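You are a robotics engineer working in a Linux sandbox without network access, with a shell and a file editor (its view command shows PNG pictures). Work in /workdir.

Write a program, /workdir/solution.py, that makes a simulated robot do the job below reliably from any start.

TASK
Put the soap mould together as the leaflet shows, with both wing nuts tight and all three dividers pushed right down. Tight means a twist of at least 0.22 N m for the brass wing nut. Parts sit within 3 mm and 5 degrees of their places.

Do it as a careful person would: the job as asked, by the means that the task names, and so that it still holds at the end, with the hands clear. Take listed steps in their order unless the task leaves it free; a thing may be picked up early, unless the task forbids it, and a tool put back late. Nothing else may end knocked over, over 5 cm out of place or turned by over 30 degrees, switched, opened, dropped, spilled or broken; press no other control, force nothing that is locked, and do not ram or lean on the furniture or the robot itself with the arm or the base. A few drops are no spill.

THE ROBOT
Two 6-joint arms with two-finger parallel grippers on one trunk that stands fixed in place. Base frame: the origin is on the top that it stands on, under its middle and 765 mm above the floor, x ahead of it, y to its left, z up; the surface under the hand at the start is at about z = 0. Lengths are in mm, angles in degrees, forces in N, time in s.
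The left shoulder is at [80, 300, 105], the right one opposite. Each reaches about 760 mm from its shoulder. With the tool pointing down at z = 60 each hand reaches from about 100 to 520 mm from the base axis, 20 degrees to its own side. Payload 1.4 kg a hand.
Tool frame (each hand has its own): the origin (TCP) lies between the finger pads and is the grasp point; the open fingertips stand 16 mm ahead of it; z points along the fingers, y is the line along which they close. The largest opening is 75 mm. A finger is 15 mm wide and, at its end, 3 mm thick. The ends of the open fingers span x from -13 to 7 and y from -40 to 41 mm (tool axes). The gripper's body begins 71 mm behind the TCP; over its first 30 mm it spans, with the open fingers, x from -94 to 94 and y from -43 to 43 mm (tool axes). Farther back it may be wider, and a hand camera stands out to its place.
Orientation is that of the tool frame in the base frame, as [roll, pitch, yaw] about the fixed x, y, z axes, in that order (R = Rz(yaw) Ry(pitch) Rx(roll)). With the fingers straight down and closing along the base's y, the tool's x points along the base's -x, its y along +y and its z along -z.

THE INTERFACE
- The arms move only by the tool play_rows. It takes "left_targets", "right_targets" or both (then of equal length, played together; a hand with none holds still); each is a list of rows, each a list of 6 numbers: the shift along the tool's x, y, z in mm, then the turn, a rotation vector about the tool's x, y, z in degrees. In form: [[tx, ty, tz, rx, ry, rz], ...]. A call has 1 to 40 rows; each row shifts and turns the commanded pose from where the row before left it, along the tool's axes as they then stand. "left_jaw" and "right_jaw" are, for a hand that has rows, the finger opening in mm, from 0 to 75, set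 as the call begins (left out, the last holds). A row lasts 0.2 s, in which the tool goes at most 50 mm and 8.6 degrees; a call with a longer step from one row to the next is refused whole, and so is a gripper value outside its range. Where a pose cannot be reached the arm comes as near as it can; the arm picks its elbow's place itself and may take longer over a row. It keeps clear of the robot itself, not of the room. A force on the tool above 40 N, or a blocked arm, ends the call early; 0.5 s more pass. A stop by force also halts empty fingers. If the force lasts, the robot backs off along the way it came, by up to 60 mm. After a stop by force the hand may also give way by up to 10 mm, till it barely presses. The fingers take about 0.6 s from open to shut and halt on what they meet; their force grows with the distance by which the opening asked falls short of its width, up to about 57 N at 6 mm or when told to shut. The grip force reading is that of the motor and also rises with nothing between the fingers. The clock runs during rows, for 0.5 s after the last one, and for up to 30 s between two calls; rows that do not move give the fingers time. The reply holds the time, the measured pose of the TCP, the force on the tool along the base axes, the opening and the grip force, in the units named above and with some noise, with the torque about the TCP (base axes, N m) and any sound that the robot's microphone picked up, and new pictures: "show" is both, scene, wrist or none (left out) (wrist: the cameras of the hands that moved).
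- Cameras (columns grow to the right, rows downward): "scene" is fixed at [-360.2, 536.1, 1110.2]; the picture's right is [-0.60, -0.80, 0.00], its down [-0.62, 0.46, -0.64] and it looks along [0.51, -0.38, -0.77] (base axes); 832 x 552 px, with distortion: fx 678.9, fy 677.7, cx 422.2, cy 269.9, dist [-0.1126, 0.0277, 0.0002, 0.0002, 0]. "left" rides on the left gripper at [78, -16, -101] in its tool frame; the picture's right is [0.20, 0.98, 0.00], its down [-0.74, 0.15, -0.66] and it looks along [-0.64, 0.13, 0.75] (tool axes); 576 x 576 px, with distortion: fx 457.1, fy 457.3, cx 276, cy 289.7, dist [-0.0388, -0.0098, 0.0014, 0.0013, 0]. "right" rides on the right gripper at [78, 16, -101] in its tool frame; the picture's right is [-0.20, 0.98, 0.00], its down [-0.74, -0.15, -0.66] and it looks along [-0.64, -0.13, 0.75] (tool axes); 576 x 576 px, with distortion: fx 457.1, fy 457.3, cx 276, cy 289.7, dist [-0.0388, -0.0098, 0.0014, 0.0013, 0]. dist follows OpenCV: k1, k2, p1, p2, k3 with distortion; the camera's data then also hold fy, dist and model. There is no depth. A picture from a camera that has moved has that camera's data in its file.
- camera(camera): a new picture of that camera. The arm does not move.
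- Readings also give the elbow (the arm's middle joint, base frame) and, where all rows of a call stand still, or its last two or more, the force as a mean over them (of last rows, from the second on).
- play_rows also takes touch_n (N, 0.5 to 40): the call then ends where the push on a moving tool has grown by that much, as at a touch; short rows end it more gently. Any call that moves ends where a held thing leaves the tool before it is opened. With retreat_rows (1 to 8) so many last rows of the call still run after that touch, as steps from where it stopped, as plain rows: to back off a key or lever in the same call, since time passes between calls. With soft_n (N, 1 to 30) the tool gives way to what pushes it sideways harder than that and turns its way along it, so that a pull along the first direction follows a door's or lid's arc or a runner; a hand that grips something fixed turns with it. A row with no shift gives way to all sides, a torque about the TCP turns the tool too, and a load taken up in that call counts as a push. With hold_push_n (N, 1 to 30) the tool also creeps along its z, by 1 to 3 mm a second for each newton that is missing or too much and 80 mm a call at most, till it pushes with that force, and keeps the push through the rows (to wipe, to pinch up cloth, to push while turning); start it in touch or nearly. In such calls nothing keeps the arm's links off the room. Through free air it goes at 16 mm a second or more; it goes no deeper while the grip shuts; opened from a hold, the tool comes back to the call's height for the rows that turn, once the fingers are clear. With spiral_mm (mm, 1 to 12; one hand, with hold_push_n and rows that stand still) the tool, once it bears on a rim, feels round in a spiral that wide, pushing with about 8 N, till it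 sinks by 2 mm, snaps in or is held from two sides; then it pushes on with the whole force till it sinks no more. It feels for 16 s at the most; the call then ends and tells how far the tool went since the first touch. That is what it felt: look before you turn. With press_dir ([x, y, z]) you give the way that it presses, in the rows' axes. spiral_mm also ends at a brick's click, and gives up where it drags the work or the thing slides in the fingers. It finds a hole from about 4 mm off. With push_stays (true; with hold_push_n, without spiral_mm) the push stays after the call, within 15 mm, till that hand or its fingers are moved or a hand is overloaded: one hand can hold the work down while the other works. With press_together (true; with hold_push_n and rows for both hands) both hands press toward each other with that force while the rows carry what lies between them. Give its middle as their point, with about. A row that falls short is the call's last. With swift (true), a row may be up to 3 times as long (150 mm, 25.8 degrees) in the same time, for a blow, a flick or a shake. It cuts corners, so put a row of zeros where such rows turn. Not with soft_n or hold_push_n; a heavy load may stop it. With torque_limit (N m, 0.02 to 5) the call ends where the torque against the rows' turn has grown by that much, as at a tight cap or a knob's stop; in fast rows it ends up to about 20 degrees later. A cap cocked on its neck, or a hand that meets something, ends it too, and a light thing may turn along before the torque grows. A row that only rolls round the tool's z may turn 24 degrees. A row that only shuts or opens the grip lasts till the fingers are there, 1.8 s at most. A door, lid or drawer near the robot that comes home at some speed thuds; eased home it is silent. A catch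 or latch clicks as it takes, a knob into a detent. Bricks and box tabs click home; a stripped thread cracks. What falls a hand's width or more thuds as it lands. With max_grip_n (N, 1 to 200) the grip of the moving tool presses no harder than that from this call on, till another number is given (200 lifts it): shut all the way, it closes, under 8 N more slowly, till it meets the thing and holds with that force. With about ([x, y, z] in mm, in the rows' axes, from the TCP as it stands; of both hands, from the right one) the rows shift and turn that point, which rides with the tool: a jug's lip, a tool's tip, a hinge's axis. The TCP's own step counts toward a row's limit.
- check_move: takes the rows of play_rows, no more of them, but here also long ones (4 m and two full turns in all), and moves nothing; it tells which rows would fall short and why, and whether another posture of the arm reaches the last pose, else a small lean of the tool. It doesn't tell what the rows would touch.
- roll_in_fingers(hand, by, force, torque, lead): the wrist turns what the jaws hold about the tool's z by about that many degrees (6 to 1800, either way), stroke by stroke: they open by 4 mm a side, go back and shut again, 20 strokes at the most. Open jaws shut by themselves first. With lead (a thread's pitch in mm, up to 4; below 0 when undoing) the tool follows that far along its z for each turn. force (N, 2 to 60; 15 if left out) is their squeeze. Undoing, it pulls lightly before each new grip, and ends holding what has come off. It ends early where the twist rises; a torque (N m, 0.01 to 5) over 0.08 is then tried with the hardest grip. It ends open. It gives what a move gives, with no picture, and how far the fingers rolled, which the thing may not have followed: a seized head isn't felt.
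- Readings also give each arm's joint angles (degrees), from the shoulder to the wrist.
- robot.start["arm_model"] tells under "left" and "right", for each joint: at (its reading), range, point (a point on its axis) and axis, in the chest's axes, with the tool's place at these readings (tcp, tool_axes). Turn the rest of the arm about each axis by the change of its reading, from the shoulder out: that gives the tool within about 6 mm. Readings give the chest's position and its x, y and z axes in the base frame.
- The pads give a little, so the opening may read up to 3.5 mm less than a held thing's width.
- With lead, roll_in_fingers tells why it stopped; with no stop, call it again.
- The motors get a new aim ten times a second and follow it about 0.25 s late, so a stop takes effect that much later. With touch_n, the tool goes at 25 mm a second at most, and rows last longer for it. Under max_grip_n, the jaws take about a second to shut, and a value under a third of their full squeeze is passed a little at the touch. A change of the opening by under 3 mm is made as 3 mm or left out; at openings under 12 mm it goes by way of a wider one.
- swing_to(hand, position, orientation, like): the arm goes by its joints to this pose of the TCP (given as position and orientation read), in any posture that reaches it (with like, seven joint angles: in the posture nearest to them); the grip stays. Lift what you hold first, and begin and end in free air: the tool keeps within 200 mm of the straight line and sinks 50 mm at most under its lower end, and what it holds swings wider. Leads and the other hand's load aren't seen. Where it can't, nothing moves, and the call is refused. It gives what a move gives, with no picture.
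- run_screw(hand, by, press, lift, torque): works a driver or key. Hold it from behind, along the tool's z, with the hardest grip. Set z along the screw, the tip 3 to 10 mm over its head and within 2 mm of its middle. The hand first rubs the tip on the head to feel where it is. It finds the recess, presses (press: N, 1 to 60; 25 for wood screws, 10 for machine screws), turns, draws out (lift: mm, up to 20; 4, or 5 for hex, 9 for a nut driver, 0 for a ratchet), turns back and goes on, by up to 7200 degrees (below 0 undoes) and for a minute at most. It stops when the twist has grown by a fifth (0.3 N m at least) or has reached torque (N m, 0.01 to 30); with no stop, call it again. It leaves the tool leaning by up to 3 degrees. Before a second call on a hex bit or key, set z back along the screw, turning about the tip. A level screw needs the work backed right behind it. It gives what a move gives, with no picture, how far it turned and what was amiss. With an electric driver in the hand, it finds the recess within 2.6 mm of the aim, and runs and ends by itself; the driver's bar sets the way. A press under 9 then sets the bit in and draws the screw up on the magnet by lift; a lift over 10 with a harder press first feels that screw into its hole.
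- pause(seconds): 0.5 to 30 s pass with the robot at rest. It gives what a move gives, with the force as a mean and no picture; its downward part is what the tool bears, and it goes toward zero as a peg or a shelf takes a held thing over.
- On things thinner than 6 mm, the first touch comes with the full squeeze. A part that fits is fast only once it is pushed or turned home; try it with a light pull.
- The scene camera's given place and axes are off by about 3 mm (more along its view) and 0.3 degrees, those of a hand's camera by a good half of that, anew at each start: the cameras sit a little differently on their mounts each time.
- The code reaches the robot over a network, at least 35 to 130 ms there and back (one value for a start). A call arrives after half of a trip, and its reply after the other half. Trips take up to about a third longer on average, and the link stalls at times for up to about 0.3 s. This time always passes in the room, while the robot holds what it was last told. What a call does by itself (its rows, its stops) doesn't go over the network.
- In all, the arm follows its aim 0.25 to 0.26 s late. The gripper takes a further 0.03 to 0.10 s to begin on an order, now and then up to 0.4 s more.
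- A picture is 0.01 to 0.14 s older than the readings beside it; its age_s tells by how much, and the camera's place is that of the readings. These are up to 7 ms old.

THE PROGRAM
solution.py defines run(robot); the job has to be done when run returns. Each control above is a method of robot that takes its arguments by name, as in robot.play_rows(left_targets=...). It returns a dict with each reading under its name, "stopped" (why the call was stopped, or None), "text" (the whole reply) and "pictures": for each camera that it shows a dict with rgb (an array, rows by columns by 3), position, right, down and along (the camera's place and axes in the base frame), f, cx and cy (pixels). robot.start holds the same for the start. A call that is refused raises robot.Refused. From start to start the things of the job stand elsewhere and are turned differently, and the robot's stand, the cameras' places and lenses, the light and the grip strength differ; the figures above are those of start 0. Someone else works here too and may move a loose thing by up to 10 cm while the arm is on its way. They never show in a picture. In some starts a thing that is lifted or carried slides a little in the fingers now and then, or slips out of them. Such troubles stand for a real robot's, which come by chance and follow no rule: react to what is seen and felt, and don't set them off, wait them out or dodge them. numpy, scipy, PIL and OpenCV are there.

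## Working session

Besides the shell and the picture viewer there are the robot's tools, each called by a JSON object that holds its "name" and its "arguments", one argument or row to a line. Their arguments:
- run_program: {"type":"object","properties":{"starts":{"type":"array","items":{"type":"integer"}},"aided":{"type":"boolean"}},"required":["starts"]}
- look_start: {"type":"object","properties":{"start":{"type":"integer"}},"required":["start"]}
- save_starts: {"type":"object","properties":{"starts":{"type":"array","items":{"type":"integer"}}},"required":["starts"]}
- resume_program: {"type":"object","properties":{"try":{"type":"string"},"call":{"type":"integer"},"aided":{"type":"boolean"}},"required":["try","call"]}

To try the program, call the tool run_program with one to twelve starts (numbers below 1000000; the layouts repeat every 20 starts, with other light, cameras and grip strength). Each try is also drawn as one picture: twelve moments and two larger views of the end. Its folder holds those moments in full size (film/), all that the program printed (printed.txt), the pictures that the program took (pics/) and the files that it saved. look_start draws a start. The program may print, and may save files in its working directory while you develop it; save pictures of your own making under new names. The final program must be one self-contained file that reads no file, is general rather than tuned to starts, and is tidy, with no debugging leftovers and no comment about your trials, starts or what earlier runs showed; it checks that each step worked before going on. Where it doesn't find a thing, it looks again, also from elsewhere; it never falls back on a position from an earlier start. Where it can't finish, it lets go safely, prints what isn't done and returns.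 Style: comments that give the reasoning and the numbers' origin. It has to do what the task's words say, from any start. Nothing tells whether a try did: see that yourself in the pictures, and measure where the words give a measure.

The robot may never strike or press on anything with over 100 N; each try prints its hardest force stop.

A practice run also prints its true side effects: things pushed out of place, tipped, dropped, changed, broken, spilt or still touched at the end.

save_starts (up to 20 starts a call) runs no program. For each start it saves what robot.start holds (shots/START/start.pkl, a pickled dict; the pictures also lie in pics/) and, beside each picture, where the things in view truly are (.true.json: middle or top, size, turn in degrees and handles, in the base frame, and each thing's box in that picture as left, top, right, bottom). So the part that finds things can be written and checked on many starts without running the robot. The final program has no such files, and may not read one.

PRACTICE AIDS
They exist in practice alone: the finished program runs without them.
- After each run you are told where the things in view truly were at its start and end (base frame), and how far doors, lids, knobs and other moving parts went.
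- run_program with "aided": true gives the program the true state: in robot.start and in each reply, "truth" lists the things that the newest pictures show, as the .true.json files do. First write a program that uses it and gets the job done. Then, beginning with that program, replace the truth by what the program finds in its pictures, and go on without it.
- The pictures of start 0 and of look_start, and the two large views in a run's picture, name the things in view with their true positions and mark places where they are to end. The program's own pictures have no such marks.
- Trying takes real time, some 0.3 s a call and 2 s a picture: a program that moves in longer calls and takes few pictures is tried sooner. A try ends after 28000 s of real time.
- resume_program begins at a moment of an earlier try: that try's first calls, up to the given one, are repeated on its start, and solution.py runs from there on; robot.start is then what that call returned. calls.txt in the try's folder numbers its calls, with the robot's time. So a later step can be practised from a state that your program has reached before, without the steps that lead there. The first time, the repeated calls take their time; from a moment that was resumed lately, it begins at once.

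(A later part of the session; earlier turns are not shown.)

```bash
cd /workdir && cat src/60_arm.py
```

```text
# ----------------------------------------------------------------------------
# Moving without touching anything
# ----------------------------------------------------------------------------

class Trouble(Exception):
    """A step didn't work out. The job looks again and retries, or gives up."""


class NoWay(Trouble):
    """A move was found to be impossible before it began."""


class Terrain:
    """A map of the heights of the known things. The hands always come from above, so it is enough."""

    CORNER, CELLS = np.array([-260.0, -760.0]), (1040, 1520)      # cells of 1 mm

    def __init__(self, bodies):
        pieces = [apply(b.pose(), p) for b in bodies for p in b.shape.pieces] + MAST[:1] + FOOT_PLATES
        self.heights = np.zeros(self.CELLS, np.float32)
        for piece in sorted(pieces, key=lambda p: p[:, 2].max()):
            outline = cv2.convexHull(np.rint((piece[:, :2] - self.CORNER)[:, ::-1] * 16).astype(np.int32))
            cv2.fillConvexPoly(self.heights, outline, float(piece[:, 2].max()), shift=4)
        self.widened = {0: self.heights}

    def under(self, points, margin=0):
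        """The greatest height within margin of each point."""
        if margin not in self.widened:
            self.widened[margin] = cv2.dilate(self.heights, np.ones((2 * margin + 1,) * 2, np.uint8))
        cells = np.fmin(np.fmax(points[..., :2] - self.CORNER + 0.5, 0), np.array(self.CELLS) - 1)
        i, j = np.moveaxis(cells.astype(int), -1, 0)
        return self.widened[margin][i, j]

    def hits(self, points, margin, above=None):
        """Whether any of the points comes within margin of a thing's side, or within `above` of its top."""
        return (points[..., 2] < self.under(points, margin) + (margin if above is None else above)).any(-1)


def outline_points(pieces, step):
    """Corners of the pieces, and points along their edges."""
    ends = np.array([e[:2] for p in pieces for e in hull_edges(ConvexHull(p))])
    points = [np.linspace(a, b, int(norm(b - a) / step) + 2) for a, b in ends]
    return np.unique(np.vstack(points).round(1), axis=0)


# The pads' front edge stands at x = 7, says the brief: a little ahead of the finger that the camera sees.
FINGER_POINTS = np.vstack([outline_points(FINGER[:3], 7), outline_points(FINGER[3:], 14), box([7], (0.3, 3), (16, 8, 0))])
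PALM_POINTS = np.vstack([box(np.linspace(-94, 8, 6), np.linspace(-45, 45, 5), [-69]), outline_points(PALM[1:], 60)])
CAMERA_POINTS = {side: outline_points(camera_pieces(side), 25) for side in (1, -1)}


def hand_points(side, opening):
    """Points on the outline of a hand and its camera (tool axes)."""
    finger = FINGER_POINTS + (0, opening / 2, 0)
    return np.vstack([finger, finger * (1, -1, 1), PALM_POINTS, CAMERA_POINTS[side]])


def hand_balls(side, tool, opening, load=()):
    """Balls that cover a hand, its camera, and the points of what it holds (tool axes)."""
    y = opening / 2 + 8
    balls = [(-44, 0, -170, 45), (-44, 0, -115, 42), (85, -16 * side, -110, 33), (30, 0, -123, 25)]
    balls += [(x, s * (y + dy), z, r) for s in (-1, 1)
              for x, dy, z, r in ((-4, -5, 3, 17), (-18, 0, -26, 28), (-15, 6, -65, 30), (-65, 6, -68, 33))]
    balls = np.array(balls + [(*point, 12) for point in load])
    return apply(tool, balls[:, :3]), balls[:, 3]


def gap_between(these, those):
    """The least room between two sets of balls, each given as centres and radii."""
    (a, radii), (b, others) = these, those
    squares = (a * a).sum(-1)[..., None] + (b * b).sum(-1)[..., None, :] - 2 * a @ np.swapaxes(b, -1, -2)
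    return (np.sqrt(np.abs(squares)) - radii[:, None] - others).min((-1, -2))


MAST_BALLS = (np.vstack([np.linspace((0, 0, 60), (-162, 0, 545), 12), [(-125, 0, 625)]]), np.r_[48, [32] * 11, 115])


class Arm:
    """Moves one arm. All poses given to it are true ones; it turns them into the robot's own readings."""

    PARKED = np.array([-5.0, 2, 78, 75, 90, 0])     # high over its own board, with the hand drawn in
    NOTHING = np.array([[0, 0, -60.0]])             # a point between the fingers stands for no load

    def __init__(self, robot, world, name):
        self.robot, self.world, self.name = robot, world, name
        self.limb, self.side = world.limbs[name], world.limbs[name].side
        self.other = None
        self.aim = self.limb.read       # where the present command would bring the free arm to rest, as read
        self.jaw = self.limb.opening
        self.load, self.grip = None, 0.0    # what it holds, and the opening at which it took that
        self.imagined = None
        self.refused = np.zeros((0, 6))     # postures that lately didn't work out
        self.barred = np.zeros((0, 6))      # postures that the robot never allows
        self.random = np.random.default_rng(1)

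    def pose(self):
        return self.limb.tool.pose()

    def play(self, aims, jaw=None, lag=30, **options):
        """Plays rows through these poses (as read), and tells why it was stopped, if it was.

        lag is how far (mm) the soft arm may stay behind without anything being amiss.
        """
        if jaw is not None and jaw != self.jaw:
            self.jaw = options[self.name + "_jaw"] = float(np.clip(jaw, 0, 75))
        if apart(self.aim, aims[0])[1] > 8.4:       # a row may turn by 8.6 degrees at most
            aims = [between(self.aim, aims[0], 0.5), *aims]
        aims = np.array(aims)
        for i in range(0, len(aims), 40):
            some = aims[i:i + 40]
            rows = to_vector(inverse(np.concatenate([[self.aim], some[:-1]])) @ some)
            reply = self.robot.play_rows(**{self.name + "_targets": rows.tolist()}, **options)
            for limb in self.world.limbs.values():
                limb.note(reply)
            lacking = re.findall(r"short by ([\d.]+) mm", str([reply[key] for key in reply if "out of reach" in key]))
            short = not reply["stopped"] and (any(float(mm) > 1 for mm in lacking) or apart(some[-1], self.limb.read)[0] > lag)
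            # A call that ends early leaves the command where the tool is.
            self.aim = self.limb.read if reply["stopped"] or short else some[-1]
            self.check_grip()
            self.other.check_grip()
            if short:
                self.shun(solve_joints(self.side, some[-1]))
                raise Trouble(f"the {self.name} arm fell short")
            if reply["stopped"]:
                return reply["stopped"]
        return None

    def move(self, aims, jaw=None, **options):
        """The same where no stop is to be expected."""
        stopped = self.play(aims, jaw, **options)
        if stopped:
            raise Trouble(f"the {self.name} arm was stopped: {stopped}")

    def check_grip(self):
        """The thinnest part holds the fingers 3 mm apart, so they close by more than half of that if it slips out."""
        part, opening = self.load, self.limb.opening
        if part and opening < self.grip - 1.8:
            if opening > 1.5:
                self.grip, part.known = opening, False
                raise Trouble(f"the {part.kind} twisted in the fingers")
            part.place(None, part.pose(), np.zeros(6))
            part.known, self.load = False, None
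            raise Trouble(f"the {part.kind} slipped from the fingers")

    def as_read(self, poses):
        """What the robot will read when the tool truly is at these poses."""
        q = self.limb.solve(poses)
        if (joint_margin(q) < -0.5).any():
            raise NoWay(f"the {self.name} arm can't reach there")
        return chain(self.side, q)[-1]

    def steps(self, goal, step=25.0, angle=6.0):
        """Poses on the straight way from the present aim to a true pose."""
        goal = self.as_read(goal)
        distance, turned = apart(self.aim, goal)
        count = int(max(distance / step, turned / angle)) + 1
        return between(self.aim, goal, np.arange(1, count + 1) / count)

    def learn_rest(self):
        """In free air: friction leaves the arm about 1 mm off at random, sag more steadily; take half of it in."""
        distance, turned = apart(self.aim, self.limb.read)
        self.aim = between(self.aim, self.limb.read, 0.5 if distance < 3 and turned < 1 else 0.85)

    def go(self, goal, within=None, step=15.0):
        """Goes straight to a pose; with `within`, it tries until it is that near (mm) or rests on something."""
        before = self.limb.force[2]
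        for _ in range(4 if within else 1):
            self.move(self.steps(goal, step))
            # Friction alone changes the reading by up to 6 N.
            if self.limb.force[2] > max(before, 0) + 8:
                break
            self.learn_rest()
            distance, turned = apart(goal, self.pose())
            if within is None or (distance < within and turned < within / 2):
                break

    def bear_down(self):
        """Presses straight down, with nearly the 40 N that would end a call, till nothing gives; then it eases off.

        A push fit takes up to 25 N, and the joints' friction adds to the reading. The arm gives 1 mm for 1 to 3 N.
        """
        for _ in range(20):
            height, deeper = self.pose()[2, 3], np.clip((36 - self.limb.force[2]) / 3, 1.5, 7)
            dev("   press", self.pose()[:3, 3], self.limb.force, deeper)  # dev
            if self.play(shift(z=np.linspace(0, -deeper, 4)[1:]) @ self.aim, lag=70) or norm(self.limb.force) > 37:
                break
            if self.limb.force[2] > 32 and height - self.pose()[2, 3] < 0.4 * deeper:
                break
        dev("   pressed", self.pose()[:3, 3], self.limb.force)  # dev
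        self.play(self.steps(shift(z=-2) @ self.pose(), 4))

    def set_jaw(self, opening):
        self.play([self.aim], opening)

    @contextlib.contextmanager
    def holding(self, points):
        """For planning: reckons with these points in the hand (tool axes), or with None as an empty hand."""
        self.imagined = self.NOTHING if points is None else points
        try:
            yield
        finally:
            self.imagined = None

    def load_points(self, count):
        """Up to that many points of what the hand holds (tool axes)."""
        points = self.imagined
        if points is None:
            points = apply(self.load.relative(), self.load.shape.points) if self.load else self.NOTHING
        return points[::len(points) // count + 1]

    def balls(self, q, opening=None):
        """Balls that cover the links, and balls that cover the hand with its load."""
        frames = self.limb.frames(q)
        opening = max(self.limb.opening, self.jaw) if opening is None else opening
        return arm_balls(frames), hand_balls(self.side, frames[-1], opening, self.load_points(24))

    def own_gap(self, q, opening=None):
        """The room that the hand has from its own arm (but for the last links), and either from the camera's mast."""
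        (centres, radii), hand = self.balls(q, opening)
        return np.minimum.reduce([gap_between(hand, (centres[..., :-5, :], radii[:-5])),
                                  gap_between(hand, MAST_BALLS), gap_between((centres, radii), MAST_BALLS)])

    def load_gap(self, q):
        """The same for the thing in the hand, which the robot doesn't know of."""
        frames, points = self.limb.frames(q), self.load_points(24)
        (centres, radii), load = arm_balls(frames), (apply(frames[-1], points), np.full(len(points), 8.0))
        return np.minimum(gap_between(load, (centres[..., :-5, :], radii[:-5])), gap_between(load, MAST_BALLS))

    def link_gap(self, q, terrain):
        """The room under the links; the wrist's motor comes lowest."""
        centres, radii = arm_balls(self.limb.frames(q))
        return np.min([(centres[..., 6:, 2] - share * radii[6:] - terrain.under(centres[..., 6:, :], reach)).min(-1)
                       for share, reach in ((1, 22), (0.7, 45))], 0)

    def shun(self, q):
        self.refused = np.vstack([self.refused, np.nan_to_num(q)])

    def shuns(self, q):
        """Whether postures are like one that didn't work out."""
        return (np.abs(q[..., None, :] - np.vstack([self.refused, self.barred])).max(-1) < 7).any(-1)

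    def gap_to_other(self, q, posture=None, opening=None):
        """The room between this arm and the other one, as that stands or in a given posture."""
        others = self.other.balls(self.other.limb.joints.q if posture is None else posture)
        return np.minimum.reduce([gap_between(a, b) for a in self.balls(q, opening) for b in others])

    def crowding(self, q, terrain, opening, alone=False):
        """For postures: 0 with ample room, 1 where it gets close to something, 2 where it may touch.

        With `alone`, the other arm is taken to be parked, for it can be sent away.
        """
        points = apply(self.limb.frames(q)[-1], np.vstack([hand_points(self.side, opening), self.load_points(250)]))
        gap = np.minimum.reduce([4 + 0.7 * self.own_gap(q, opening), self.load_gap(q), self.link_gap(q, terrain),
                                 self.gap_to_other(q, self.PARKED if alone else None) - 8])
        return np.where(terrain.hits(points, 5) | (gap < 4), 2, terrain.hits(points, 18) | (gap < 20))

    def terrain(self, without=None):
        carried = (self.load, self.other.load, without)
        return Terrain([b for b in self.world.known() if b not in carried])

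    def along(self, corners, step, angle):
        """Postures along straight joint moves through the corners, at most that far apart."""
        path = [corners[0]]
        for a, b in zip(corners, corners[1:]):
            tools = chain(self.side, np.linspace(a, b, 9))[-1]
            distances, angles = apart(tools[:-1], tools[1:])
            count = int(8 * max(distances.max() / step, angles.max() / angle)) + 1
            path += list(np.linspace(a, b, count + 1)[1:])

    def route(self, goal, opening):
        """The shortest of some ways to a posture, with room to spare; the detours lift the hand at either end."""
        start, terrain = self.limb.joints.q, self.terrain()

        def lifted(q, degrees, joints):
            return np.clip(q + degrees * np.array([0, *joints, 0, 0]), LOWER + 3, UPPER - 3)

        # By the shoulder, or by the elbow, which also takes the hand away from the upper arm.
        lifts = [(-1, 0, 1), (-1, 0, 0), (0, -1, 0.5)]
        ways = [[start, goal]]
        ways += [[start, lifted(start, a, joints), lifted(goal, b, joints), goal]
                 for a, b in ((5, 5), (12, 12), (0, 14), (14, 0), (22, 22), (34, 34)) for joints in lifts]
        plain = len(ways)
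        for joints in lifts * 17:
            a, b, c = self.random.uniform(0, 30, 3)
            middle = lifted((start + goal) / 2 + self.random.normal(0, (15, 8, 15, 15, 15, 30)), c + 10, joints)
            ways.append([start, lifted(start + self.random.normal(0, 2, 6), a, joints), middle, lifted(goal, b, joints), goal])
        best, refusals = (np.inf, None), 0
        for number, corners in enumerate(ways):
            path = self.along(corners, 9, 3)
            if len(path) >= best[0] or (number >= plain and best[1] is not None):
                continue
            crowding = self.crowding(path, terrain, opening)
            # It may have to begin in a tight spot, so the first steps are only made costly.
            cost = len(path) + 8 * (crowding ** 2).sum()
            shunned = self.shuns(path)
            if cost < best[0] and not (crowding[3:] == 2).any() and not (shunned[1:] > shunned[:-1]).any():
                if self.objection(path):
                    refusals += 1
                else:
                    best = (cost, corners)
                if refusals > 6:
                    break
        return best[1]

    def objection(self, path):
        """Asks the robot about the way through these postures. Returns why it would fall short, or an empty text."""
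        aims = chain(self.side, path[np.linspace(0, len(path) - 1, min(len(path), 40)).astype(int)])[-1]
        rows = to_vector(inverse(np.concatenate([[self.aim], aims[:-1]])) @ aims)
        return self.robot.check_move(**{self.name + "_targets": rows.tolist()})["text"].partition("fall short")[2]

    def require(self, q):
        """Makes sure that the arm can take a posture at all, and sends the other arm out of the way."""
        if joint_margin(q) < 0:
            raise NoWay(f"the {self.name} arm can't reach there")
        way = np.linspace(self.limb.joints.q, q, 13)[1:]
        if self.gap_to_other(way).min() < 30 and not self.other.load and not np.array_equal(q, self.PARKED):
            with contextlib.suppress(NoWay):
                self.other.park()
        if self.own_gap(q) < 35 and "no clear posture" in self.objection(way):
            self.barred = np.vstack([self.barred, q])
            raise NoWay(f"the {self.name} arm would come too near the robot")

    def travel(self, q, jaw=None):
        """Goes to a posture by a free way."""
        self.require(q)
        opening = self.limb.opening if self.load else max(self.limb.opening, self.jaw if jaw is None else jaw)
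        corners = self.route(q, opening)
        if corners is None and not (self.other.parked() or self.other.load or np.array_equal(q, self.PARKED)):
            self.other.park()
            corners = self.route(q, opening)
        if corners is None:
            self.shun(q)
            raise NoWay(f"the {self.name} arm finds no free way")
        # Well under the rows' limits: gentle enough that the soft arm stays on its path.
        path = self.along(corners, 28, 7)
        # A stop takes effect 0.25 s late, so the hand sinks among the things at no more than 12 mm a row.
        heights = chain(self.side, path)[-1][:, 2, 3]
        rows = np.where(heights[1:] < 170, np.ceil(-np.diff(heights) / 12).clip(1), 1).astype(int)
        path = np.vstack([np.linspace(a, b, count + 1)[1:] for a, b, count in zip(path, path[1:], rows)])
        self.move(chain(self.side, path)[-1], jaw)
        self.learn_rest()

    def parked(self):
        return np.abs(self.limb.joints.q - self.PARKED).max() < 4

    def park(self):
        if not self.parked():
            self.refused = self.refused[np.abs(self.refused - self.PARKED).max(1) > 7]
            self.travel(self.PARKED)

    def clear_above(self, pose):
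        """That pose, raised as far as it takes for the hand and its load to be clear of all things."""
        points = np.vstack([hand_points(self.side, self.limb.opening), self.load_points(250)])
        poses = shift(z=np.arange(0, 101, 5.0)) @ pose
        return poses[np.argmin([*self.terrain().hits(apply(poses[:-1], points), 6), False])]

    def rise_clear(self):
        """Rises until the hand and its load are clear, with 10 mm to spare for the arm's sag."""
        with contextlib.suppress(NoWay):
            for _ in range(5):
                lack = (self.clear_above(self.pose()) - self.pose())[2, 3]
                if lack:
                    self.go(shift(z=min(lack + 10, 25)) @ self.pose(), step=7)

    def snap(self, watch=()):
        """Takes a picture with this hand's camera and corrects the estimate by it."""
        self.picture = self.robot.camera(camera=self.name)["pictures"][self.name]
        return self.world.see(self.world.view(self.name, self.picture), watch)

    def viewpoint(self, target, bodies=(), distance=220.0, unlike=(), keep_off=()):
        """A posture from which the camera sees the bodies well, with the target point between the open fingers.

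        It differs from the ways of looking in `unlike`, and leaves the other arm room for the postures keep_off.
        """
        yaw, pitch, far = grid(np.arange(-180, 180, 15.0), (-15, 0, 12, 25, 40, 55), distance * np.array([0.85, 1, 1.2, 1.45]))
        turns, mount = turn(Z, yaw) @ turn(Y, -pitch) @ DOWN, self.limb.camera.relative()
        # 12 degrees off the camera's axis, away from the gripper's body.
        ahead = apply(mount, far[:, None] * unit(np.array([0, -0.22, 1])))
        tools = shift(*(target - (turns[:, :3, :3] @ ahead[..., None])[..., 0]).T) @ turns
        q = self.limb.solve(tools)
        good = np.flatnonzero((joint_margin(q) > 4) & ~self.shuns(q))
        good = good[self.crowding(q[good], self.terrain(), 75, alone=not keep_off and not self.other.load) == 0]
        for posture in keep_off:
            good = good[self.gap_to_other(q[good], posture, 75) > 25]
        if not len(good):
            return None
        tools, q, far = tools[good], q[good], far[good]
        ways = unit(target - (tools @ mount)[:, :3, 3])
        merit = (distance / np.maximum(far, distance)) ** 1.5 * np.exp(-norm(q - self.limb.joints.q, axis=1) / 500)
        for way in unlike:
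            merit *= 1 - 0.9 * np.exp(-(norm(ways - way, axis=1) / 0.5) ** 2)
        if not bodies:
            return q[np.argmax(merit * ways[:, 2] ** 2)]
        best, known, lens = (0, None), self.world.known(), self.limb.lens
        for _ in range(14):
            i = np.argmax(merit)
            camera = tools[i] @ mount
            lens.block(*robot_outline(self.limb, self.other.limb, camera, tools[i], 75))
            c = Contour(lens, camera, bodies, known)
            # What counts is the body that shows least, and then the first one.
            shown = np.bincount(c.owner, c.weights, len(bodies))
            best = max(best, (merit[i] * shown[0] * min(shown.min(), 40), q[i]), key=lambda b: b[0])
            merit = np.where(norm(ways - ways[i], axis=1) < 0.25, 0, merit)
            if not merit.any():
                break
        return best[1]

    def look_at(self, target, bodies, distance, unlike=(), keep_off=()):
        """Takes a picture from such a viewpoint, watching the first body. Returns the verdicts, or None if it can't."""
        for _ in range(3):
            q = self.viewpoint(target, bodies, distance, unlike, keep_off)
            if q is None:
                break
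            try:
                self.travel(q, 75)
            except NoWay:
                dev("  no way to a viewpoint", self.name, q)  # dev
                continue
            return self.snap(bodies[:1])
        return None

    def line_of_sight(self, target):
        return unit(target - self.limb.camera.pose()[:3, 3])
```

```bash
cd /workdir && cat src/70_grasps.py
```

```text
# ----------------------------------------------------------------------------
# Choosing how to take a part and where to put it
# ----------------------------------------------------------------------------

class Grasps:
    """Ways to hold one kind of part across one width: tool poses in the part's frame, with their costs.

    slack widens the check on the width, and press is how much farther the hand is aimed before it shuts.
    With `spare`, they leave the part's upper edge free for the other hand.
    """

    def __init__(self, width, poses, costs, kind=None, slack=0, press=0, spare=False):
        self.width, self.poses, self.costs = width, poses, costs
        self.slack, self.press, self.spare = slack, press, spare
        if kind:
            # Only the pads may touch the part.
            points = np.vstack([hand_points(1, width + 6), CAMERA_POINTS[-1]])
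            room = np.where(points[:, 2] > -40, 1.5, 8.0)
            fits = np.array([(SHAPES[kind].depth(apply(T, points)) < -room).all() for T in poses])
            self.poses, self.costs = poses[fits], costs[fits]


def pinch(x, z):
    """From a point between the pads (tool axes) to the tool, when it points down."""
    return DOWN @ shift(-x, 0, -z)


def mirrored(offsets):
    return np.unique(np.outer(offsets, (-1, 1)))


def face_grasps(kind, thickness, height, offsets, depths):
    """By a plate's two faces, from its upper edge; the hand may lean in the plate's plane to gain reach.

    The deeper the grip, the farther the plate can slide in it without falling.
    """
    x, depth, flip, lean = grid(mirrored(offsets), depths, (0, 180), np.arange(-40, 41, 5.0))
    poses = shift(x, 0, height - depth) @ turn(Z, flip) @ turn(Y, lean) @ pinch(-2, 9)
    return Grasps(thickness, poses, (lean / 20) ** 2 + np.abs(x) / 15 + (max(depths) - depth) / 5, kind)


def spare_grasps(kind, thickness, height, offsets):
    """By a plate's two faces, from its lower edge or from an end."""
    reach = SHAPES[kind].corners[:, 0].max() - 14
    spots = np.array([(x, 14, 180) for x in mirrored(offsets)] + [(s * reach, 0.4 * height, 90 * s) for s in (-1, 1)])
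    i, flip, lean = grid(range(len(spots)), (0, 180), np.arange(-40, 41, 20.0))
    x, z, way = spots[i].T
    poses = shift(x, 0, z) @ turn(Y, way) @ turn(Z, flip) @ turn(Y, lean) @ pinch(-2, 9)
    return Grasps(thickness, poses, 1 + (lean / 30) ** 2 + np.abs(x) / 15, kind, spare=True)


def edge_grasps(kind, thickness, height, offsets, depths):
    """A plate that has fallen flat, by its upper and lower edge; depths are those of the fingertips.

    If it lies aslant, the hand may be askew to it by 12 degrees: both edges then still meet the pads.
    """
    x, depth, face, flip, lean, skew = grid(mirrored(offsets), depths, (-90, 90), (0, 180), np.arange(-30, 31, 15.0), (0, -12, 12))
    hands = turn(Z, flip) @ turn(Y, lean) @ pinch(0, FINGER_TIP)
    tips = apply(hands, FINGER_POINTS)[..., 2].min(1) + height / 2 * np.abs(skew) * RAD
    poses = shift(x, 0, height / 2) @ turn(X, face + skew) @ shift(z=thickness / 2 - depth - tips) @ hands
    costs = 2 + (lean / 20) ** 2 + np.abs(x) / 25 + (max(depths) - depth) / 2 + np.abs(skew) / 4
    # A divider is so thin that the fingertips have to rest on what it lies on; 3 mm give about 6 N.
    return Grasps(height, poses, costs, kind, press=3 * (thickness < 6))


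def lug_grasps():
    """An end by the sides of its lug, at best as deep as the pads reach: then the hand can lean across the plate."""
    y, ahead, flip, lean = grid((-20, -26, -32), (9, 2, -5), (90, 270), np.r_[-120:-59:15, -45:46:5, 60:121:15])
    poses = shift(0, y, 49) @ turn(Z, flip) @ turn(Y, lean) @ pinch(-2, ahead)
    return Grasps(29.5, poses, (ahead + 5) / 3 + np.minimum((lean / 20) ** 2, 5) - (y + 20) / 16, "end")


def wing_grasps():
    """A nut by its wing tips, from any side. Lying, they are only 5 mm up, so the pads' very ends must do."""
    pads = np.array([(-1, 7, 0), (-1, 12.4, 1), (3, 13.6, 3), (-4.5, 13.3, 3)])
    leans = np.r_[10:31:10, 40:77:4, 80:180:10]
    i, flip, lean = grid(range(len(pads)), (90, 270), np.r_[0, 180, leans, -leans])
    poses = shift(z=WING_TIP[1]) @ turn(X, lean) @ turn(Z, flip) @ pinch(pads[i, 0], pads[i, 1])
    return Grasps(2 * WING_TIP[0], poses, pads[i, 2] + np.minimum(np.abs(lean) / 40, 1), "nut")


def boss_grasps(from_below):
    """A nut by the round of its boss, with the fingers on either side of the wings' plane."""
    depth, flip, lean = grid((5.5, 3.5), (0, 180), np.arange(-36, 37, 12.0))
    middle = shift(z=5.5) @ turn(Y, 180 * from_below)
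    poses = middle @ shift(z=5.5 - depth) @ turn(Z, flip) @ turn(Y, lean) @ pinch(-1, 12)
    return Grasps(17.6, poses, 0.5 + (lean / 30) ** 2 + (depth < 5) * 0.5, "nut", spare=from_below)


def bore_grasps():
    """A lying nut by the rim of its bore, if a wing tip can't be got at. Any deeper, a finger would jam between the wings."""
    tilt, flip, lean = grid((-NUT_LYING, -103, -90, 90, 103, NUT_LYING), (0, 180), np.arange(-30, 31, 10.0))
    rim = shift(0, -6.5 * np.sign(tilt), 5.5) @ turn(X, tilt)
    return Grasps(12.0, rim @ turn(Z, flip) @ turn(Y, lean) @ pinch(-1, 14),
                  9 + (lean / 15) ** 2 + (np.abs(tilt) - 90) / 10, slack=2)


def one_wing_grasps():
    """A last resort: a nut by the faces of one wing. That takes least room, as where it has fallen into the mould."""
    wing, flip, lean = grid((0, 180), (0, 180), np.arange(-30, 181, 15.0))
    return Grasps(4.5, turn(Z, wing) @ shift(16, 0, 16) @ turn(Y, lean) @ turn(Z, flip) @ pinch(-1, 12), 20 + 0 * lean, "nut")


def pushing_hands():
    """The nearly shut hand as a pusher, in all turns, with its lowest point at height 0."""
    yaw, lean, roll = grid(np.arange(0, 360, 45.0), (10, 28, 42), np.arange(0, 360, 45.0))
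    hands = turn(Z, yaw) @ turn(Y, lean) @ turn(Z, roll) @ pinch(0, FINGER_TIP)
    return Grasps(10.0, shift(z=-apply(hands, hand_points(1, 10))[..., 2].min(1)) @ hands, 0 * yaw)


def pressing_hands():
    """The shut fingertips across a plate's upper edge, so that they can't slide off it."""
    yaw, lean, sway = grid((50, 90, 130, 230, 270, 310), np.arange(-30, 31, 10.0), np.arange(-30, 31, 10.0))
    return Grasps(0.0, turn(Y, sway) @ turn(X, lean / 2) @ turn(Z, yaw) @ pinch(0, FINGER_TIP), 0 * yaw)


PUSHERS, PRESSERS = pushing_hands(), pressing_hands()
GRASPS = {
    "side": [face_grasps("side", 12, 60, (0, 20, 70, 113), (14, 22, 30)), spare_grasps("side", 12, 60, (0, 40, 100)),
             edge_grasps("side", 12, 60, (0, 28, 56, 84, 113), (9.5, 6))],
    "end": [face_grasps("end", 12, 56, (28, 36, 66), (12, 20)), lug_grasps(), spare_grasps("end", 12, 56, (28, 66)),
            edge_grasps("end", 12, 56, (28, 35, 67), (12, 9, 6, 4))],
    "long": [face_grasps("long", 4, 68, (0, 12, 50, 82), (12, 22, 32)), spare_grasps("long", 4, 68, (0, 40, 80)),
             edge_grasps("long", 4, 68, (0, 16, 48, 66, 84), [3.2])],
    "short": [face_grasps("short", 4, 68, (17, 23, 37), (2, 6, 10, 15)), spare_grasps("short", 4, 68, (20, 37)),
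              edge_grasps("short", 4, 68, (0, 14, 26, 37), [3.2])],
    "nut": [wing_grasps(), boss_grasps(False), boss_grasps(True), bore_grasps(), one_wing_grasps()],
}
LIFT = 40.0                             # the open fingers then clear the part's top by 15 mm
# How high above its seat a part can first meet something, and how much higher it is brought in.
ENTRY = {"side": 4.0, "end": 56.0, "long": 56.0, "short": 68.0, "nut": STUD_TOP - WALL_TOP - NUT_BITES}
HOVER = 12.0
# The heights at which it has to find a way in: groove, half-lap and stud, ribs, between the sides, half-lap.
GATES = {"side": [4.0], "end": [28.0], "long": [55.0], "short": [56.0, 34.0], "nut": [ENTRY["nut"]]}
DIVIDERS = ("long", "short")
SNUG = 24.0                             # they are a push fit, which begins to hold somewhere below that height
SQUARE = 3.5                            # the task's 5 degrees, less what a picture may be off
# Within these a part is in its seat: mm aside, mm too high, degrees of lean, degrees of swivel.
SEATED = {"side": (3, 3, 5, SQUARE), "end": (3, 3, 5, SQUARE), "nut": (3, 3, 12, 180),
          "long": (3, SNUG, 20, SQUARE), "short": (6, SNUG, 40, 20)}
TAKE_GAP, LEAVE_GAP = 18.0, 9.0         # by how much the fingers are wider than the part


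def awkwardness(arm, terrain, places, grasps, gap, moves):
    """For each place of a part and each grasp: a cost, infinite where the hand can't be there.

    moves are further poses of the part for each place, which the arm must reach too.
    """
    costs = np.full((len(places), len(grasps.poses)), np.inf)
    opening = min(grasps.width + gap, 75)
    hand = hand_points(arm.side, opening)
    # The cheap tests come first: the lean, the surface that the part is on, the joints' ranges.
    rims = hand[ConvexHull(hand).vertices]
    up = places[:, None, None, 2] @ grasps.poses
    lowest = (up[..., 0, :3] @ rims.T).min(-1) + up[..., 0, 3]
    i, j = np.nonzero((up[..., 0, 2] < -np.cos(60 * RAD)) & (lowest > 0.3))
    margin = np.full(len(i), np.inf)
    for poses in moves + [places]:
        q = arm.limb.solve(poses[i] @ grasps.poses[j])
        margin = np.minimum(margin, joint_margin(q))
        # The estimate of the arm may yet change by a degree or two.
        i, j, q, margin = (a[(margin > 2.5) & ~arm.shuns(q)] for a in (i, j, q, margin))
    with arm.holding(None):
        for k in range(0, len(i), 1500):
            some = slice(k, k + 1500)
            tools = places[i[some]] @ grasps.poses[j[some]]
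            points = apply(tools.astype(np.float32), hand.astype(np.float32))
            gaps = np.minimum.reduce([arm.own_gap(q[some], opening), arm.link_gap(q[some], terrain) + 8,
                                      arm.gap_to_other(q[some], Arm.PARKED, opening) - 17])
            cost = (1.5 * terrain.hits(points, 4, 1.5) + 0.7 * terrain.hits(points, 8, 3) + (tilt_of(tools @ DOWN) / 35) ** 2
                    + (9 - margin[some]).clip(0) ** 2 / 12 + ((35 - gaps).clip(0) / 9) ** 2)
            costs[i[some], j[some]] = np.where(terrain.hits(points, 2, 0.3) | (gaps < 10), np.inf, cost)
    return costs


def run_ins(arm, terrain, part, tools, opening):
    """How the open hand gets to these poses on a resting part: straight down, and last along the faces that it will pinch.

    Returns the way back along those faces, and for how far it is to be followed; -1 if there is no way in.
    """
    ways, lengths = unit(UP - tools[:, 2:3, 1] * tools[:, :3, 1]), np.linspace(0, LIFT, 9)
    x, y, z = ways.T[..., None] * lengths
    poses = np.array([shift(x, y, height) @ tools[:, None] for height in (z, LIFT)])
    points = apply(poses[0], hand_points(arm.side, opening))
    barred = terrain.hits(points, 2, 0.3) | (joint_margin(arm.limb.solve(poses)) < 1).any(0)
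    good = ~np.logical_or.accumulate(barred & (lengths > 0), 1) & ~Terrain([part]).hits(points, 3, -5.0)
    return ways, np.where(good, lengths, -1).max(1)


def inland(world, points):
    """How far points lie within what is surely table: the stretch between the boards and the arms' feet."""
    corners = np.vstack([apply(b.pose(), b.shape.corners) for b in (world.left_board, world.right_board)] + FOOT_PLATES)
    edges = ConvexHull(corners[:, :2]).equations
    return -(points[..., :2] @ edges[:, :2].T + edges[:, 2]).max(-1)


def cramped(points):
    """By how much points are nearer than 200 mm to an arm's foot, where the arm has to fold up too tightly."""
    return np.max([200 - norm(points[..., :2] - foot(side)[:2, 3], axis=-1) for side in (-1, 1)], 0).clip(0)


def handy_spots(world, spacing):
    """x and y of spots on the table in easy reach."""
    spots = np.transpose(grid(np.arange(130, 420, spacing), np.arange(-400, 401, spacing)))
    return spots[(cramped(spots) == 0) & (inland(world, spots) > 10)].T


def resting_places(world, terrain, part):
    """Free spots to put a part down between two grasps.

    Returns its poses, what each costs, and the number of the pose in which it ends up.
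    """
    shape, nut = part.shape, part.kind == "nut"
    if part.kind not in ("nut", "end", "side"):
        return np.zeros((0, 4, 4)), np.zeros(0), np.zeros(0, int)      # dividers are too thin to stand
    x, y = handy_spots(world, 10.0)
    spots = np.c_[x, y, 0 * x]
    spots[:, 2] = terrain.under(spots)
    ring = circle(0, 0, 0, 28, 16)
    level = np.abs(terrain.under(spots[:, None] + ring) - spots[:, 2:]).max(1) < 1
    room = sum(terrain.under(spots, margin) < spots[:, 2] + 21 for margin in (30, 45, 60, 80, 100))
    usable = level & (spots[:, 2] < BOARD_TOP + 2) & (room > 1)
    # Roomy ones, spread out, and best where both arms reach.
    merit = np.where(usable, room - np.abs(y) / 100 - np.abs(x - 200) / 150, -np.inf)
    chosen = []
    while len(chosen) < (14 if nut else 7) and np.isfinite(merit.max()):
        chosen.append(np.argmax(merit))
        merit[norm(spots - spots[chosen[-1]], axis=1) < 60] = -np.inf
    # A nut let go leaning rights itself from up to 42 degrees, for its weight sits low in the boss.
    leans = np.array([0, -20, 20, -29, 29] if nut else [0], float)
    spot, yaw, lean = grid(np.array(chosen, int), np.arange(0, 360 if part.kind == "end" else 180, 20.0), leans)
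    turns = turn(Z, yaw) @ turn(X, lean)
    poses = shift(*spots[spot].T) @ shift(z=-apply(turns, shape.corners)[..., 2].min(1)) @ turns
    blocked = terrain.hits(apply(poses, shape.points[::4]), 12, -1.0)
    return poses, np.where(blocked, np.inf, (lean / 15) ** 2), np.arange(len(poses)) // len(leans) * len(leans)


class Hold:
    """One arm with one grasp."""

    def __init__(self, arm, grasps, number):
        self.arm, self.grasp = arm, grasps.poses[number]
        self.width, self.slack, self.press = grasps.width, grasps.slack, grasps.press
        self.opening = min(self.width + TAKE_GAP, 75)


class Carry:
    """One carry: to a seat, to a resting place, or to a pose in the air where the other hand (`heir`) takes over."""

    def __init__(self, cost, hold=None, place=None, seat=None, heir=None):
        self.cost, self.hold, self.place, self.seat, self.heir = cost, hold, place, seat, heir


@functools.lru_cache(maxsize=None)
def hand_model(side, opening):
    """A hand's shape, its outline's points, and the room that each of them needs from the other hand."""
    points = hand_points(side, opening)
    return Shape(hand_pieces(opening) + camera_pieces(side), step=50), points, np.interp(points[:, 2], (-70, 0), (16, 7.5))


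class Meeting:
    """A part is passed from hand to hand in the air. The hands come and go along their own fingers."""

    AWAY = 85.0     # from that far, either hand is clear of the other and of the part

    def __init__(self, part, giver, heir):
        self.part, self.holds = part, (giver, heir)

    def tightness(self, limit):
        """By how much the hands lack ample room (mm), at the worst point of their ways; infinite if over the limit."""
< truncated lines 272-279 >
...s, 1), ((shut[0], models[1]), across @ backs, 1),
                                    ((models[0], shut[1]), inverse(backs) @ across, 1)):
            for (shape, _, _), (_, points, room), T in zip(pair, pair[::-1], (poses, inverse(poses))):
                lack = max(lack, (shape.depth(apply(T, points[::stride])) + room[::stride]).max())
                if lack > limit:
                    return np.inf
        apart_enough = all(gap_between(hand_balls(giver.arm.side, a, giver.opening),
                                       hand_balls(heir.arm.side, across @ b, heir.opening)) > 22 - 2.5 * limit
                           for a, b in (backs[[0, -1]], backs[[-1, 0]]))
        return lack if apart_enough else np.inf

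    def place(self, terrain):
        """The pose of the part that leaves both arms most room, and its cost; infinite if there is none."""
        left, right = sorted(self.holds, key=lambda hold: -hold.arm.side)
        # Start from the pose in which the hands point at each other along y.
        y = unit(right.grasp[:3, 2] - left.grasp[:3, 2] + (left.grasp[:3, 3] - right.grasp[:3, 3]) / 200)
        x = unit(np.cross(y, np.eye(3)[np.argmin(np.abs(y))]))
        square = shift()
        square[:3, :3] = x, y, np.cross(x, y)
        ahead, up, yaw, pitch, roll = grid((210, 290), (170, 240), np.arange(-60, 61, 20), np.arange(0, 360, 20), np.arange(-40, 41, 20))
        places = shift(ahead, 0, up) @ turn(Z, yaw) @ turn(X, roll) @ turn(Y, pitch) @ square @ shift(*-self.part.shape.middle)
        postures = [hold.arm.limb.solve(places[:, None] @ hold.grasp @ shift(z=[0, -self.AWAY])) for hold in self.holds]
        margin = np.min([joint_margin(q) - 180 * hold.arm.shuns(q) for q, hold in zip(postures, self.holds)], (0, 2))
        best = np.argsort(-margin)[:min((margin > 6).sum(), 60)]
        if not len(best):
            return None, np.inf
        places, postures = places[best], [q[best] for q in postures]
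        costs, balls = (25 - margin[best]).clip(0) ** 2 / 100 + places[:, 2, 3] / 1000, []
        for hold, q in zip(self.holds, postures):
            with hold.arm.holding(None):
                balls.append(hold.arm.balls(q[:, 0], hold.opening))
                costs[hold.arm.crowding(q[:, 1], terrain, hold.opening, alone=True) > 0] = np.inf
            with hold.arm.holding(apply(inverse(hold.grasp), self.part.shape.points)):
                costs[hold.arm.crowding(q[:, 0], terrain, hold.opening, alone=True) > 0] = np.inf
        (links, hand), (other_links, other_hand) = balls
        for a, b in ((links, other_links), (links, other_hand), (hand, other_links)):
            costs[gap_between(a, b) < 22] = np.inf
        return places[np.argmin(costs)], costs.min()


class Plan:
    """The cheapest ways to bring a part to one of the seats (poses on the base).

    Where no grasp does for both ends of the way, the part is put down in between, or passed to the other hand.
    """

    HOP = 12.0      # one more carry is worse than any but a very awkward grasp
    PASS = 14.0     # and passing it in the air is more delicate still
    PUSH = 42.0     # a push, and then the usual cost of a way with one stop

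    def __init__(self, arms, world, part, seats):
        self.arms, self.world, self.part, self.seats = arms, world, part, seats
        self.options = [(arm, grasps) for arm in arms for grasps in GRASPS[part.kind]]
        self.terrain = arms[0].terrain(without=part)
        self.here, self.goals = shift(z=np.clip(world.sinking(part), 0, 3)) @ part.pose(), world.base.pose() @ seats
        self.places, self.extra, self.ends_up = resting_places(world, self.terrain, part)
        self.onward = None

    def seating(self, arm, grasps):
        """Costs of putting the part on each seat with each grasp."""
        moves = [shift(z=max(ENTRY[self.part.kind] + HOVER, LIFT)) @ self.goals]
        return awkwardness(arm, self.terrain, self.goals, grasps, LEAVE_GAP, moves)

    def stopping(self, arm, grasps, over=0.0):
        """Costs of holding the part at each resting place, or that far over it, with each grasp."""
        return awkwardness(arm, self.terrain, shift(z=over) @ self.places, grasps, TAKE_GAP, [shift(z=LIFT) @ self.places])

    def with_stops(self, seating, stopping):
        """Costs of leaving the part on each seat, and then at each resting place with all that must follow."""
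        return np.vstack([seating, stopping + (self.onward[self.ends_up] + self.extra + self.HOP)[:, None]])

    def look_ahead(self):
        """Works out, for each resting place, what the rest of the way costs from there, with up to three more stops."""
        if self.onward is None:
            stops = [self.stopping(*option) for option in self.options]
            seatings = self.costs = [self.seating(*option) for option in self.options]
            for _ in range(3):
                self.onward = np.min([(stop + grasps.costs + cost.min(0)).min(1)
                                      for stop, cost, (_, grasps) in zip(stops, self.costs, self.options)], 0)
                self.costs = [self.with_stops(*pair) for pair in zip(seatings, stops)]

    def cheapest(self, options, totals):
        """The best carry, given for each arm and set of grasps a table of costs by place and grasp."""
        k = int(np.argmin([t.min() for t in totals]))
        i, number = np.unravel_index(np.argmin(totals[k]), totals[k].shape)
        place = np.concatenate([self.goals, self.places])[i]
        return Carry(totals[k].min(), Hold(*options[k], number), place, self.seats[i] if i < len(self.seats) else None)

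    def passing(self, options, takes, best):
        """A carry to the other hand that does better than `best`, given the costs of the first grasps; else `best`."""
        def ranked(options, costs):
            return sorted(((cost[n], Hold(*option, n)) for option, cost in zip(options, costs)
                           for n in np.flatnonzero(np.isfinite(cost))), key=lambda pair: pair[0])

        rests = [grasps.costs + cost.min(0) for (_, grasps), cost in zip(self.options, self.costs)]
        # From a spare grasp it can nearly always be passed back.
        least = {arm: min(rest.min() for (a, _), rest in zip(self.options, rests) if a is arm) for arm, _ in self.options}
        rests = [np.minimum(rest, grasps.costs + self.PASS + 2 + least[arm.other]) if grasps.spare else rest
                 for (arm, grasps), rest in zip(self.options, rests)]
        pairs = [(a + self.PASS + b, giver, heir) for (a, giver), (b, heir)
                 in itertools.product(ranked(options, takes), ranked(self.options, rests)) if giver.arm is not heir.arm]
        tries = 80
        for cost, giver, heir in sorted(pairs, key=lambda pair: pair[0]):
            if cost > best.cost - 0.5 or not tries:
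                break
            meeting = Meeting(self.part, giver, heir)
            cost += 1.5 * meeting.tightness(2.5)
            if cost < best.cost:
                tries -= 1
                place, extra = meeting.place(self.terrain)
                if cost + extra < best.cost:
                    best = Carry(cost + extra, giver, place, heir=heir)
        return best

    def taking(self, arm, grasps):
        """Costs of picking the part up where it is, with each grasp."""
        above = [shift(z=lift_of(self.world, self.part)) @ self.here[None]]
        costs = awkwardness(arm, self.terrain, self.here[None], grasps, TAKE_GAP, above)[0] + grasps.costs
        some = np.flatnonzero(np.isfinite(costs))
        _, lengths = run_ins(arm, self.terrain, self.part, self.here @ grasps.poses[some], min(grasps.width + TAKE_GAP, 75))
        costs[some[lengths < 0]] = np.inf
        return costs

    def from_rest(self):
        """The next carry of the part from where it is; its cost is infinite if there is none."""
        takes = [self.taking(*option) for option in self.options]
        carry = self.cheapest(self.options, [take + self.seating(*o) for take, o in zip(takes, self.options)])
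        if carry.cost > self.HOP and np.isfinite(np.concatenate(takes)).any():
            self.look_ahead()
            carry = self.cheapest(self.options, [take + cost for take, cost in zip(takes, self.costs)])
            carry = self.passing(self.options, takes, carry)
        return carry

    def in_place(self):
        """A hold on a part that stands in its seat already."""
        carry = self.cheapest(self.options, [awkwardness(arm, self.terrain, self.goals, grasps, TAKE_GAP, [shift(z=LIFT) @ self.goals])
                                             + grasps.costs for arm, grasps in self.options])
        if np.isinf(carry.cost):
            raise NoWay(f"no hand can get at the {self.part.kind}")
        return carry.hold

    def from_hand(self, arm):
        """Where to bring the part, as it now sits in that hand."""
        option = (arm, Grasps(arm.limb.opening + 1, inverse(self.part.relative())[None], np.zeros(1)))
        seating = self.seating(*option)
        if seating.min() <= self.HOP:
            return self.cheapest([option], [seating])
        self.look_ahead()
        # If the fingertips stand out below the part, it is let go from a little higher.
        stopping = np.minimum(self.stopping(*option, 1), self.stopping(*option, 5) + 3)
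        return self.passing([option], [np.zeros(1)], self.cheapest([option], [self.with_stops(seating, stopping)]))

    def push(self, random, earlier):
        """A push that brings a loose part to where more grasps reach it: the arm, the tool's first pose and its way.

        Pushed low and through its middle it hardly turns, so that comes first; after two `earlier` pushes,
        the other manners get their turn. The arm is None if there is no such push.
        """
        manners = collections.deque((aside, high) for high in (False, True) for aside in (0, -0.7, 0.7))
        manners.rotate(-max(earlier - 1, 0))
        pushes = (self.best_push(random, *manner) for manner in manners)
        return next((push for push in pushes if push[0]), (None, None, None))

    def best_push(self, random, aside, high):
        """The fingertips pass `aside` of the part's middle (1: at its rim), low or so `high` that it topples."""
        part, terrain, world = self.part, self.terrain, self.world
        points = apply(self.here, np.vstack([part.shape.points, part.shape.skin]))
        heading, length, behind = grid(np.arange(0, 360, 15.0), (25.0, 50.0, 90.0), (14.0, 28.0))
        frames = shift(*part.middle()[:2]) @ turn(Z, heading)
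        frames = frames @ shift(y=aside * np.abs(apply(inverse(frames), points)[..., 1]).max(1))
        (x, y, z), forward = np.moveaxis(apply(inverse(frames), points), -1, 0), frames[:, :3, 0]
        top = np.where(np.abs(y) < 7, z, 0).max(1)
        fronts = [np.where((np.abs(y - s) < 3.5) & (z > high * top[:, None] - 10), x, 200).min(1) for s in (-3.5, 3.5)]
        stations = [frames @ shift(np.minimum(*fronts) - behind + share * (length + behind - 4)) for share in (0, 0.33, 0.67, 1)]
        ground = np.max([terrain.under(T[:, :3, 3], 10) for T in stations], 0)
        level = np.maximum(ground + np.clip(0.3 * (top - ground), 1.5, 4), high * top - 10)
        stations = [shift(z=level) @ T for T in stations]
        moves = [shift(*(share * length * forward.T)) for share in (0.33, 0.67, 1)]
        # As a part topples, its lowest 25 mm stay more or less where they are.
        still = points[:, 2].min() + 25 if high else -1
        free = points[points[:, 2] > np.maximum(terrain.under(points) - 3, still)]
        blocked = (level > top - 1.5) | (level < still) | np.any([terrain.hits(apply(T, free), 0, -4.0) for T in moves], 0)
        # It may go neither toward the table's edge, nor so near a foot that no hand could get behind it again.
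        here, there = part.middle(), part.middle() + length[:, None] * forward
        blocked |= (inland(world, there) < min(inland(world, here), 0)) | (cramped(there) > max(cramped(here), 80))
        ends = moves[-1] @ self.here
        choice = sum(np.exp(-(awkwardness(arm, terrain, ends, g, TAKE_GAP, []) + g.costs) / 5).sum(1) for arm, g in self.options)
        costs = (length + behind) / 40 + (cramped(there) + (80 - inland(world, there)).clip(0)) / 8 - 2 * np.log(choice + 0.01)
        costs += (np.abs(fronts[0] - fronts[1]) / 2 - 4).clip(0, 10)     # the fingertips would slide along a slanting edge
        costs += random.normal(0, 0.5, len(costs))      # keeps a push that did no good from being repeated
        stations, forward, costs = [T[~blocked] for T in stations], forward[~blocked], costs[~blocked]
        # Fingers that point the way they go would wedge if they touched the ground.
        costs = costs[:, None] + 12 * (forward @ PUSHERS.poses[:, :3, 2].T).clip(0)
        best = (np.inf, None, None, None)
        for arm in self.arms:
            totals = costs + awkwardness(arm, arm.terrain(), stations[0], PUSHERS, 0, [shift(z=LIFT) @ stations[0]])
            totals += sum(awkwardness(arm, terrain, T, PUSHERS, 0, [shift(z=LIFT) @ T]) for T in stations[1:]) / 3
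            hand = hand_points(arm.side, PUSHERS.width)
            for i, j in zip(*np.unravel_index(np.argsort(totals, axis=None), totals.shape)):
                if totals[i, j] >= best[0]:
                    break
                first, way = stations[0][i] @ PUSHERS.poses[j], (stations[-1] - stations[0])[i, :3, 3]
                # A thin plate may stand between two stations, so the whole way is checked, every 3 mm or less.
                if not terrain.hits(apply(shift(*np.linspace(0, way, 40).T) @ first, hand), 4, 0.3).any():
                    best = totals[i, j], arm, first, way
        return best[1:]


def lift_of(world, part):
    """How far a part has to rise to be free: out of the mould, or out of a rack (15 mm high)."""
    return ENTRY[part.kind] + HOVER if part.parent is world.base and part.kind != "side" else LIFT


def seats_of(kind):
    """For each place of that kind of part, the poses on the base in which it sits right."""
    half = turn(Z, np.array([0.0, 180.0]))
    return {"side": [shift(0, s * GROOVE_Y, GROOVE_FLOOR) @ half for s in (-1, 1)],
            "end": [shift(s * NOTCH_X, 0, BASE_TOP) @ turn(Z, np.array([90.0 * s])) for s in (-1, 1)],
            "nut": [shift(s * STUD_X, 0, WALL_TOP + NUT_BITES) @ turn(Z, np.arange(0, 360, 20.0)) for s in (-1, 1)],
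            "long": [shift(0, 0, BASE_TOP) @ half],
            "short": [shift(s * SLOT_X, 0, BASE_TOP) @ turn(Z, 90) @ half for s in (-1, 1)]}[kind]


def seat_of(part):
    """Of the right poses for a seated part, the one that it is nearest to."""
    seats = seats_of(part.kind)[part.seat]
    return seats[np.argmin(apart(seats, part.relative())[1])]


def proud(part, error):
    """How far the higher end of a part stands above its seat, given its pose's error as a shift and a turn."""
    return error[2] + abs(error[4]) * RAD * part.shape.corners[:, 0].max()
```

```bash
cd /workdir && cat dev/ed.py; cat dev/x40.py; cat dev/build.py; cat dev/t57.py; ls
```

```text
def sub(p,a,b):
    p='/workdir/src/'+[f for f in __import__('os').listdir('/workdir/src') if f.startswith(str(p))][0]
    s=open(p).read(); assert s.count(a)==1,(p,a,s.count(a)); open(p,'w').write(s.replace(a,b))
def cut(p,a,z,b):
    "replace from a up to (not including) z; z=None: to the end"
    p='/workdir/src/'+[f for f in __import__('os').listdir('/workdir/src') if f.startswith(str(p))][0]
    s=open(p).read(); assert s.count(a)==1,(p,a,s.count(a)); i=s.index(a); j=len(s) if z is None else s.index(z,i+1); open(p,'w').write(s[:i]+b+s[j:])
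# chaos: lets sides and dividers fall once, at a random point of their first carry
_move = Arm.move
_C = {}
def _chaos(self, aims, jaw=None, **o):
    if 'rng' not in _C:
        _C['rng'] = r = np.random.default_rng(int(self.robot.start['pictures']['scene']['rgb'].sum()) + SEED)
        _C['todo'] = [k for k, p in KINDS if r.random() < p]; dev('CHAOS', _C['todo'])
    if self.load and self.load.kind in _C['todo'] and traceback.extract_stack(limit=2)[0].name == 'travel':
        _C['todo'].remove(self.load.kind); k = max(1, int(len(aims) * _C['rng'].uniform(0.05, 0.9)))
        _move(self, aims[:k], jaw, **o)
        self.robot.play_rows(**{self.name + '_targets': [[0] * 6], self.name + '_jaw': self.limb.opening + 8})
        self.robot.play_rows(**{self.name + '_targets': [[0] * 6], self.name + '_jaw': 0})
        dev('TROUBLE', 'the DROP', self.load.kind, k, len(aims))
        return _move(self, [self.aim])
    return _move(self, aims, jaw, **o)
Arm.move = _chaos
SEED, KINDS = 0, (('end', .6), ('short', .35), ('nut', .25))
# build.py final | dev [state.pkl] [experiment.py]
import sys,glob,base64,re
src=''.join(open(f).read() for f in sorted(glob.glob('/workdir/src/*.py')))
if sys.argv[1]=='final':
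    src=''.join(l for l in src.splitlines(True) if not l.rstrip().endswith('# dev'))
else:
    state=[a for a in sys.argv[2:] if a.endswith('.pkl')]
    src+='\nRESUME = %r\n'%(base64.b64encode(open(state[0],'rb').read()).decode() if state else '')+open('/workdir/dev/hooks.py').read()
    for a in sys.argv[2:]:
        if a.endswith('.py'): src+='\n'+open(a).read()
compile(src,'solution.py','exec')
open('/workdir/solution.py','w').write(src);print(len(src.splitlines()),'lines')
exec(open('/workdir/dev/replay.py').read())
def pics(run,job,calls):
    run='/workdir/runs/'+run
    for n,nm,k,r in pickle.load(open(run+'/replies.pkl','rb')):
        if nm=='play_rows' and n<=max(calls):
            for l in job.world.limbs.values(): l.note(r)
        if n in calls:
            (c,p),=r['pictures'].items(); p['rgb']=cv2.imread(files_of(run)[n])[...,::-1].copy(); yield n,c,p
if sys.argv[1]=='94':
    job,_=resume('043_start94',521); w=job.world
    for n,c,p in pics('043_start94',job,[546,550,554]):
        w.see(w.view(c,p)); print(job.left.limb.joints.q)
    print(open('/tmp/rp/log.txt').read())
if sys.argv[1]=='82':
    def dev(*a): print(*a)
    for calls in eval(sys.argv[2]):
        job,_=resume('043_start82',523); w=job.world; end=[b for b in w.of('end') if not b.known][0]; h=Hunt(w,end); print(calls)
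        for n,c,p in pics('043_start82',job,calls):
            w.see(w.view(c,p)); t=time.time(); h.add(c,p,np.array([316.5,-54,20])); print('  %.0fs'%(time.time()-t))
dev
pics
runs
shots
solution.py
src
src_018
src_022
src_029
src_037
src_040
src_042
src_043
start0
v
```

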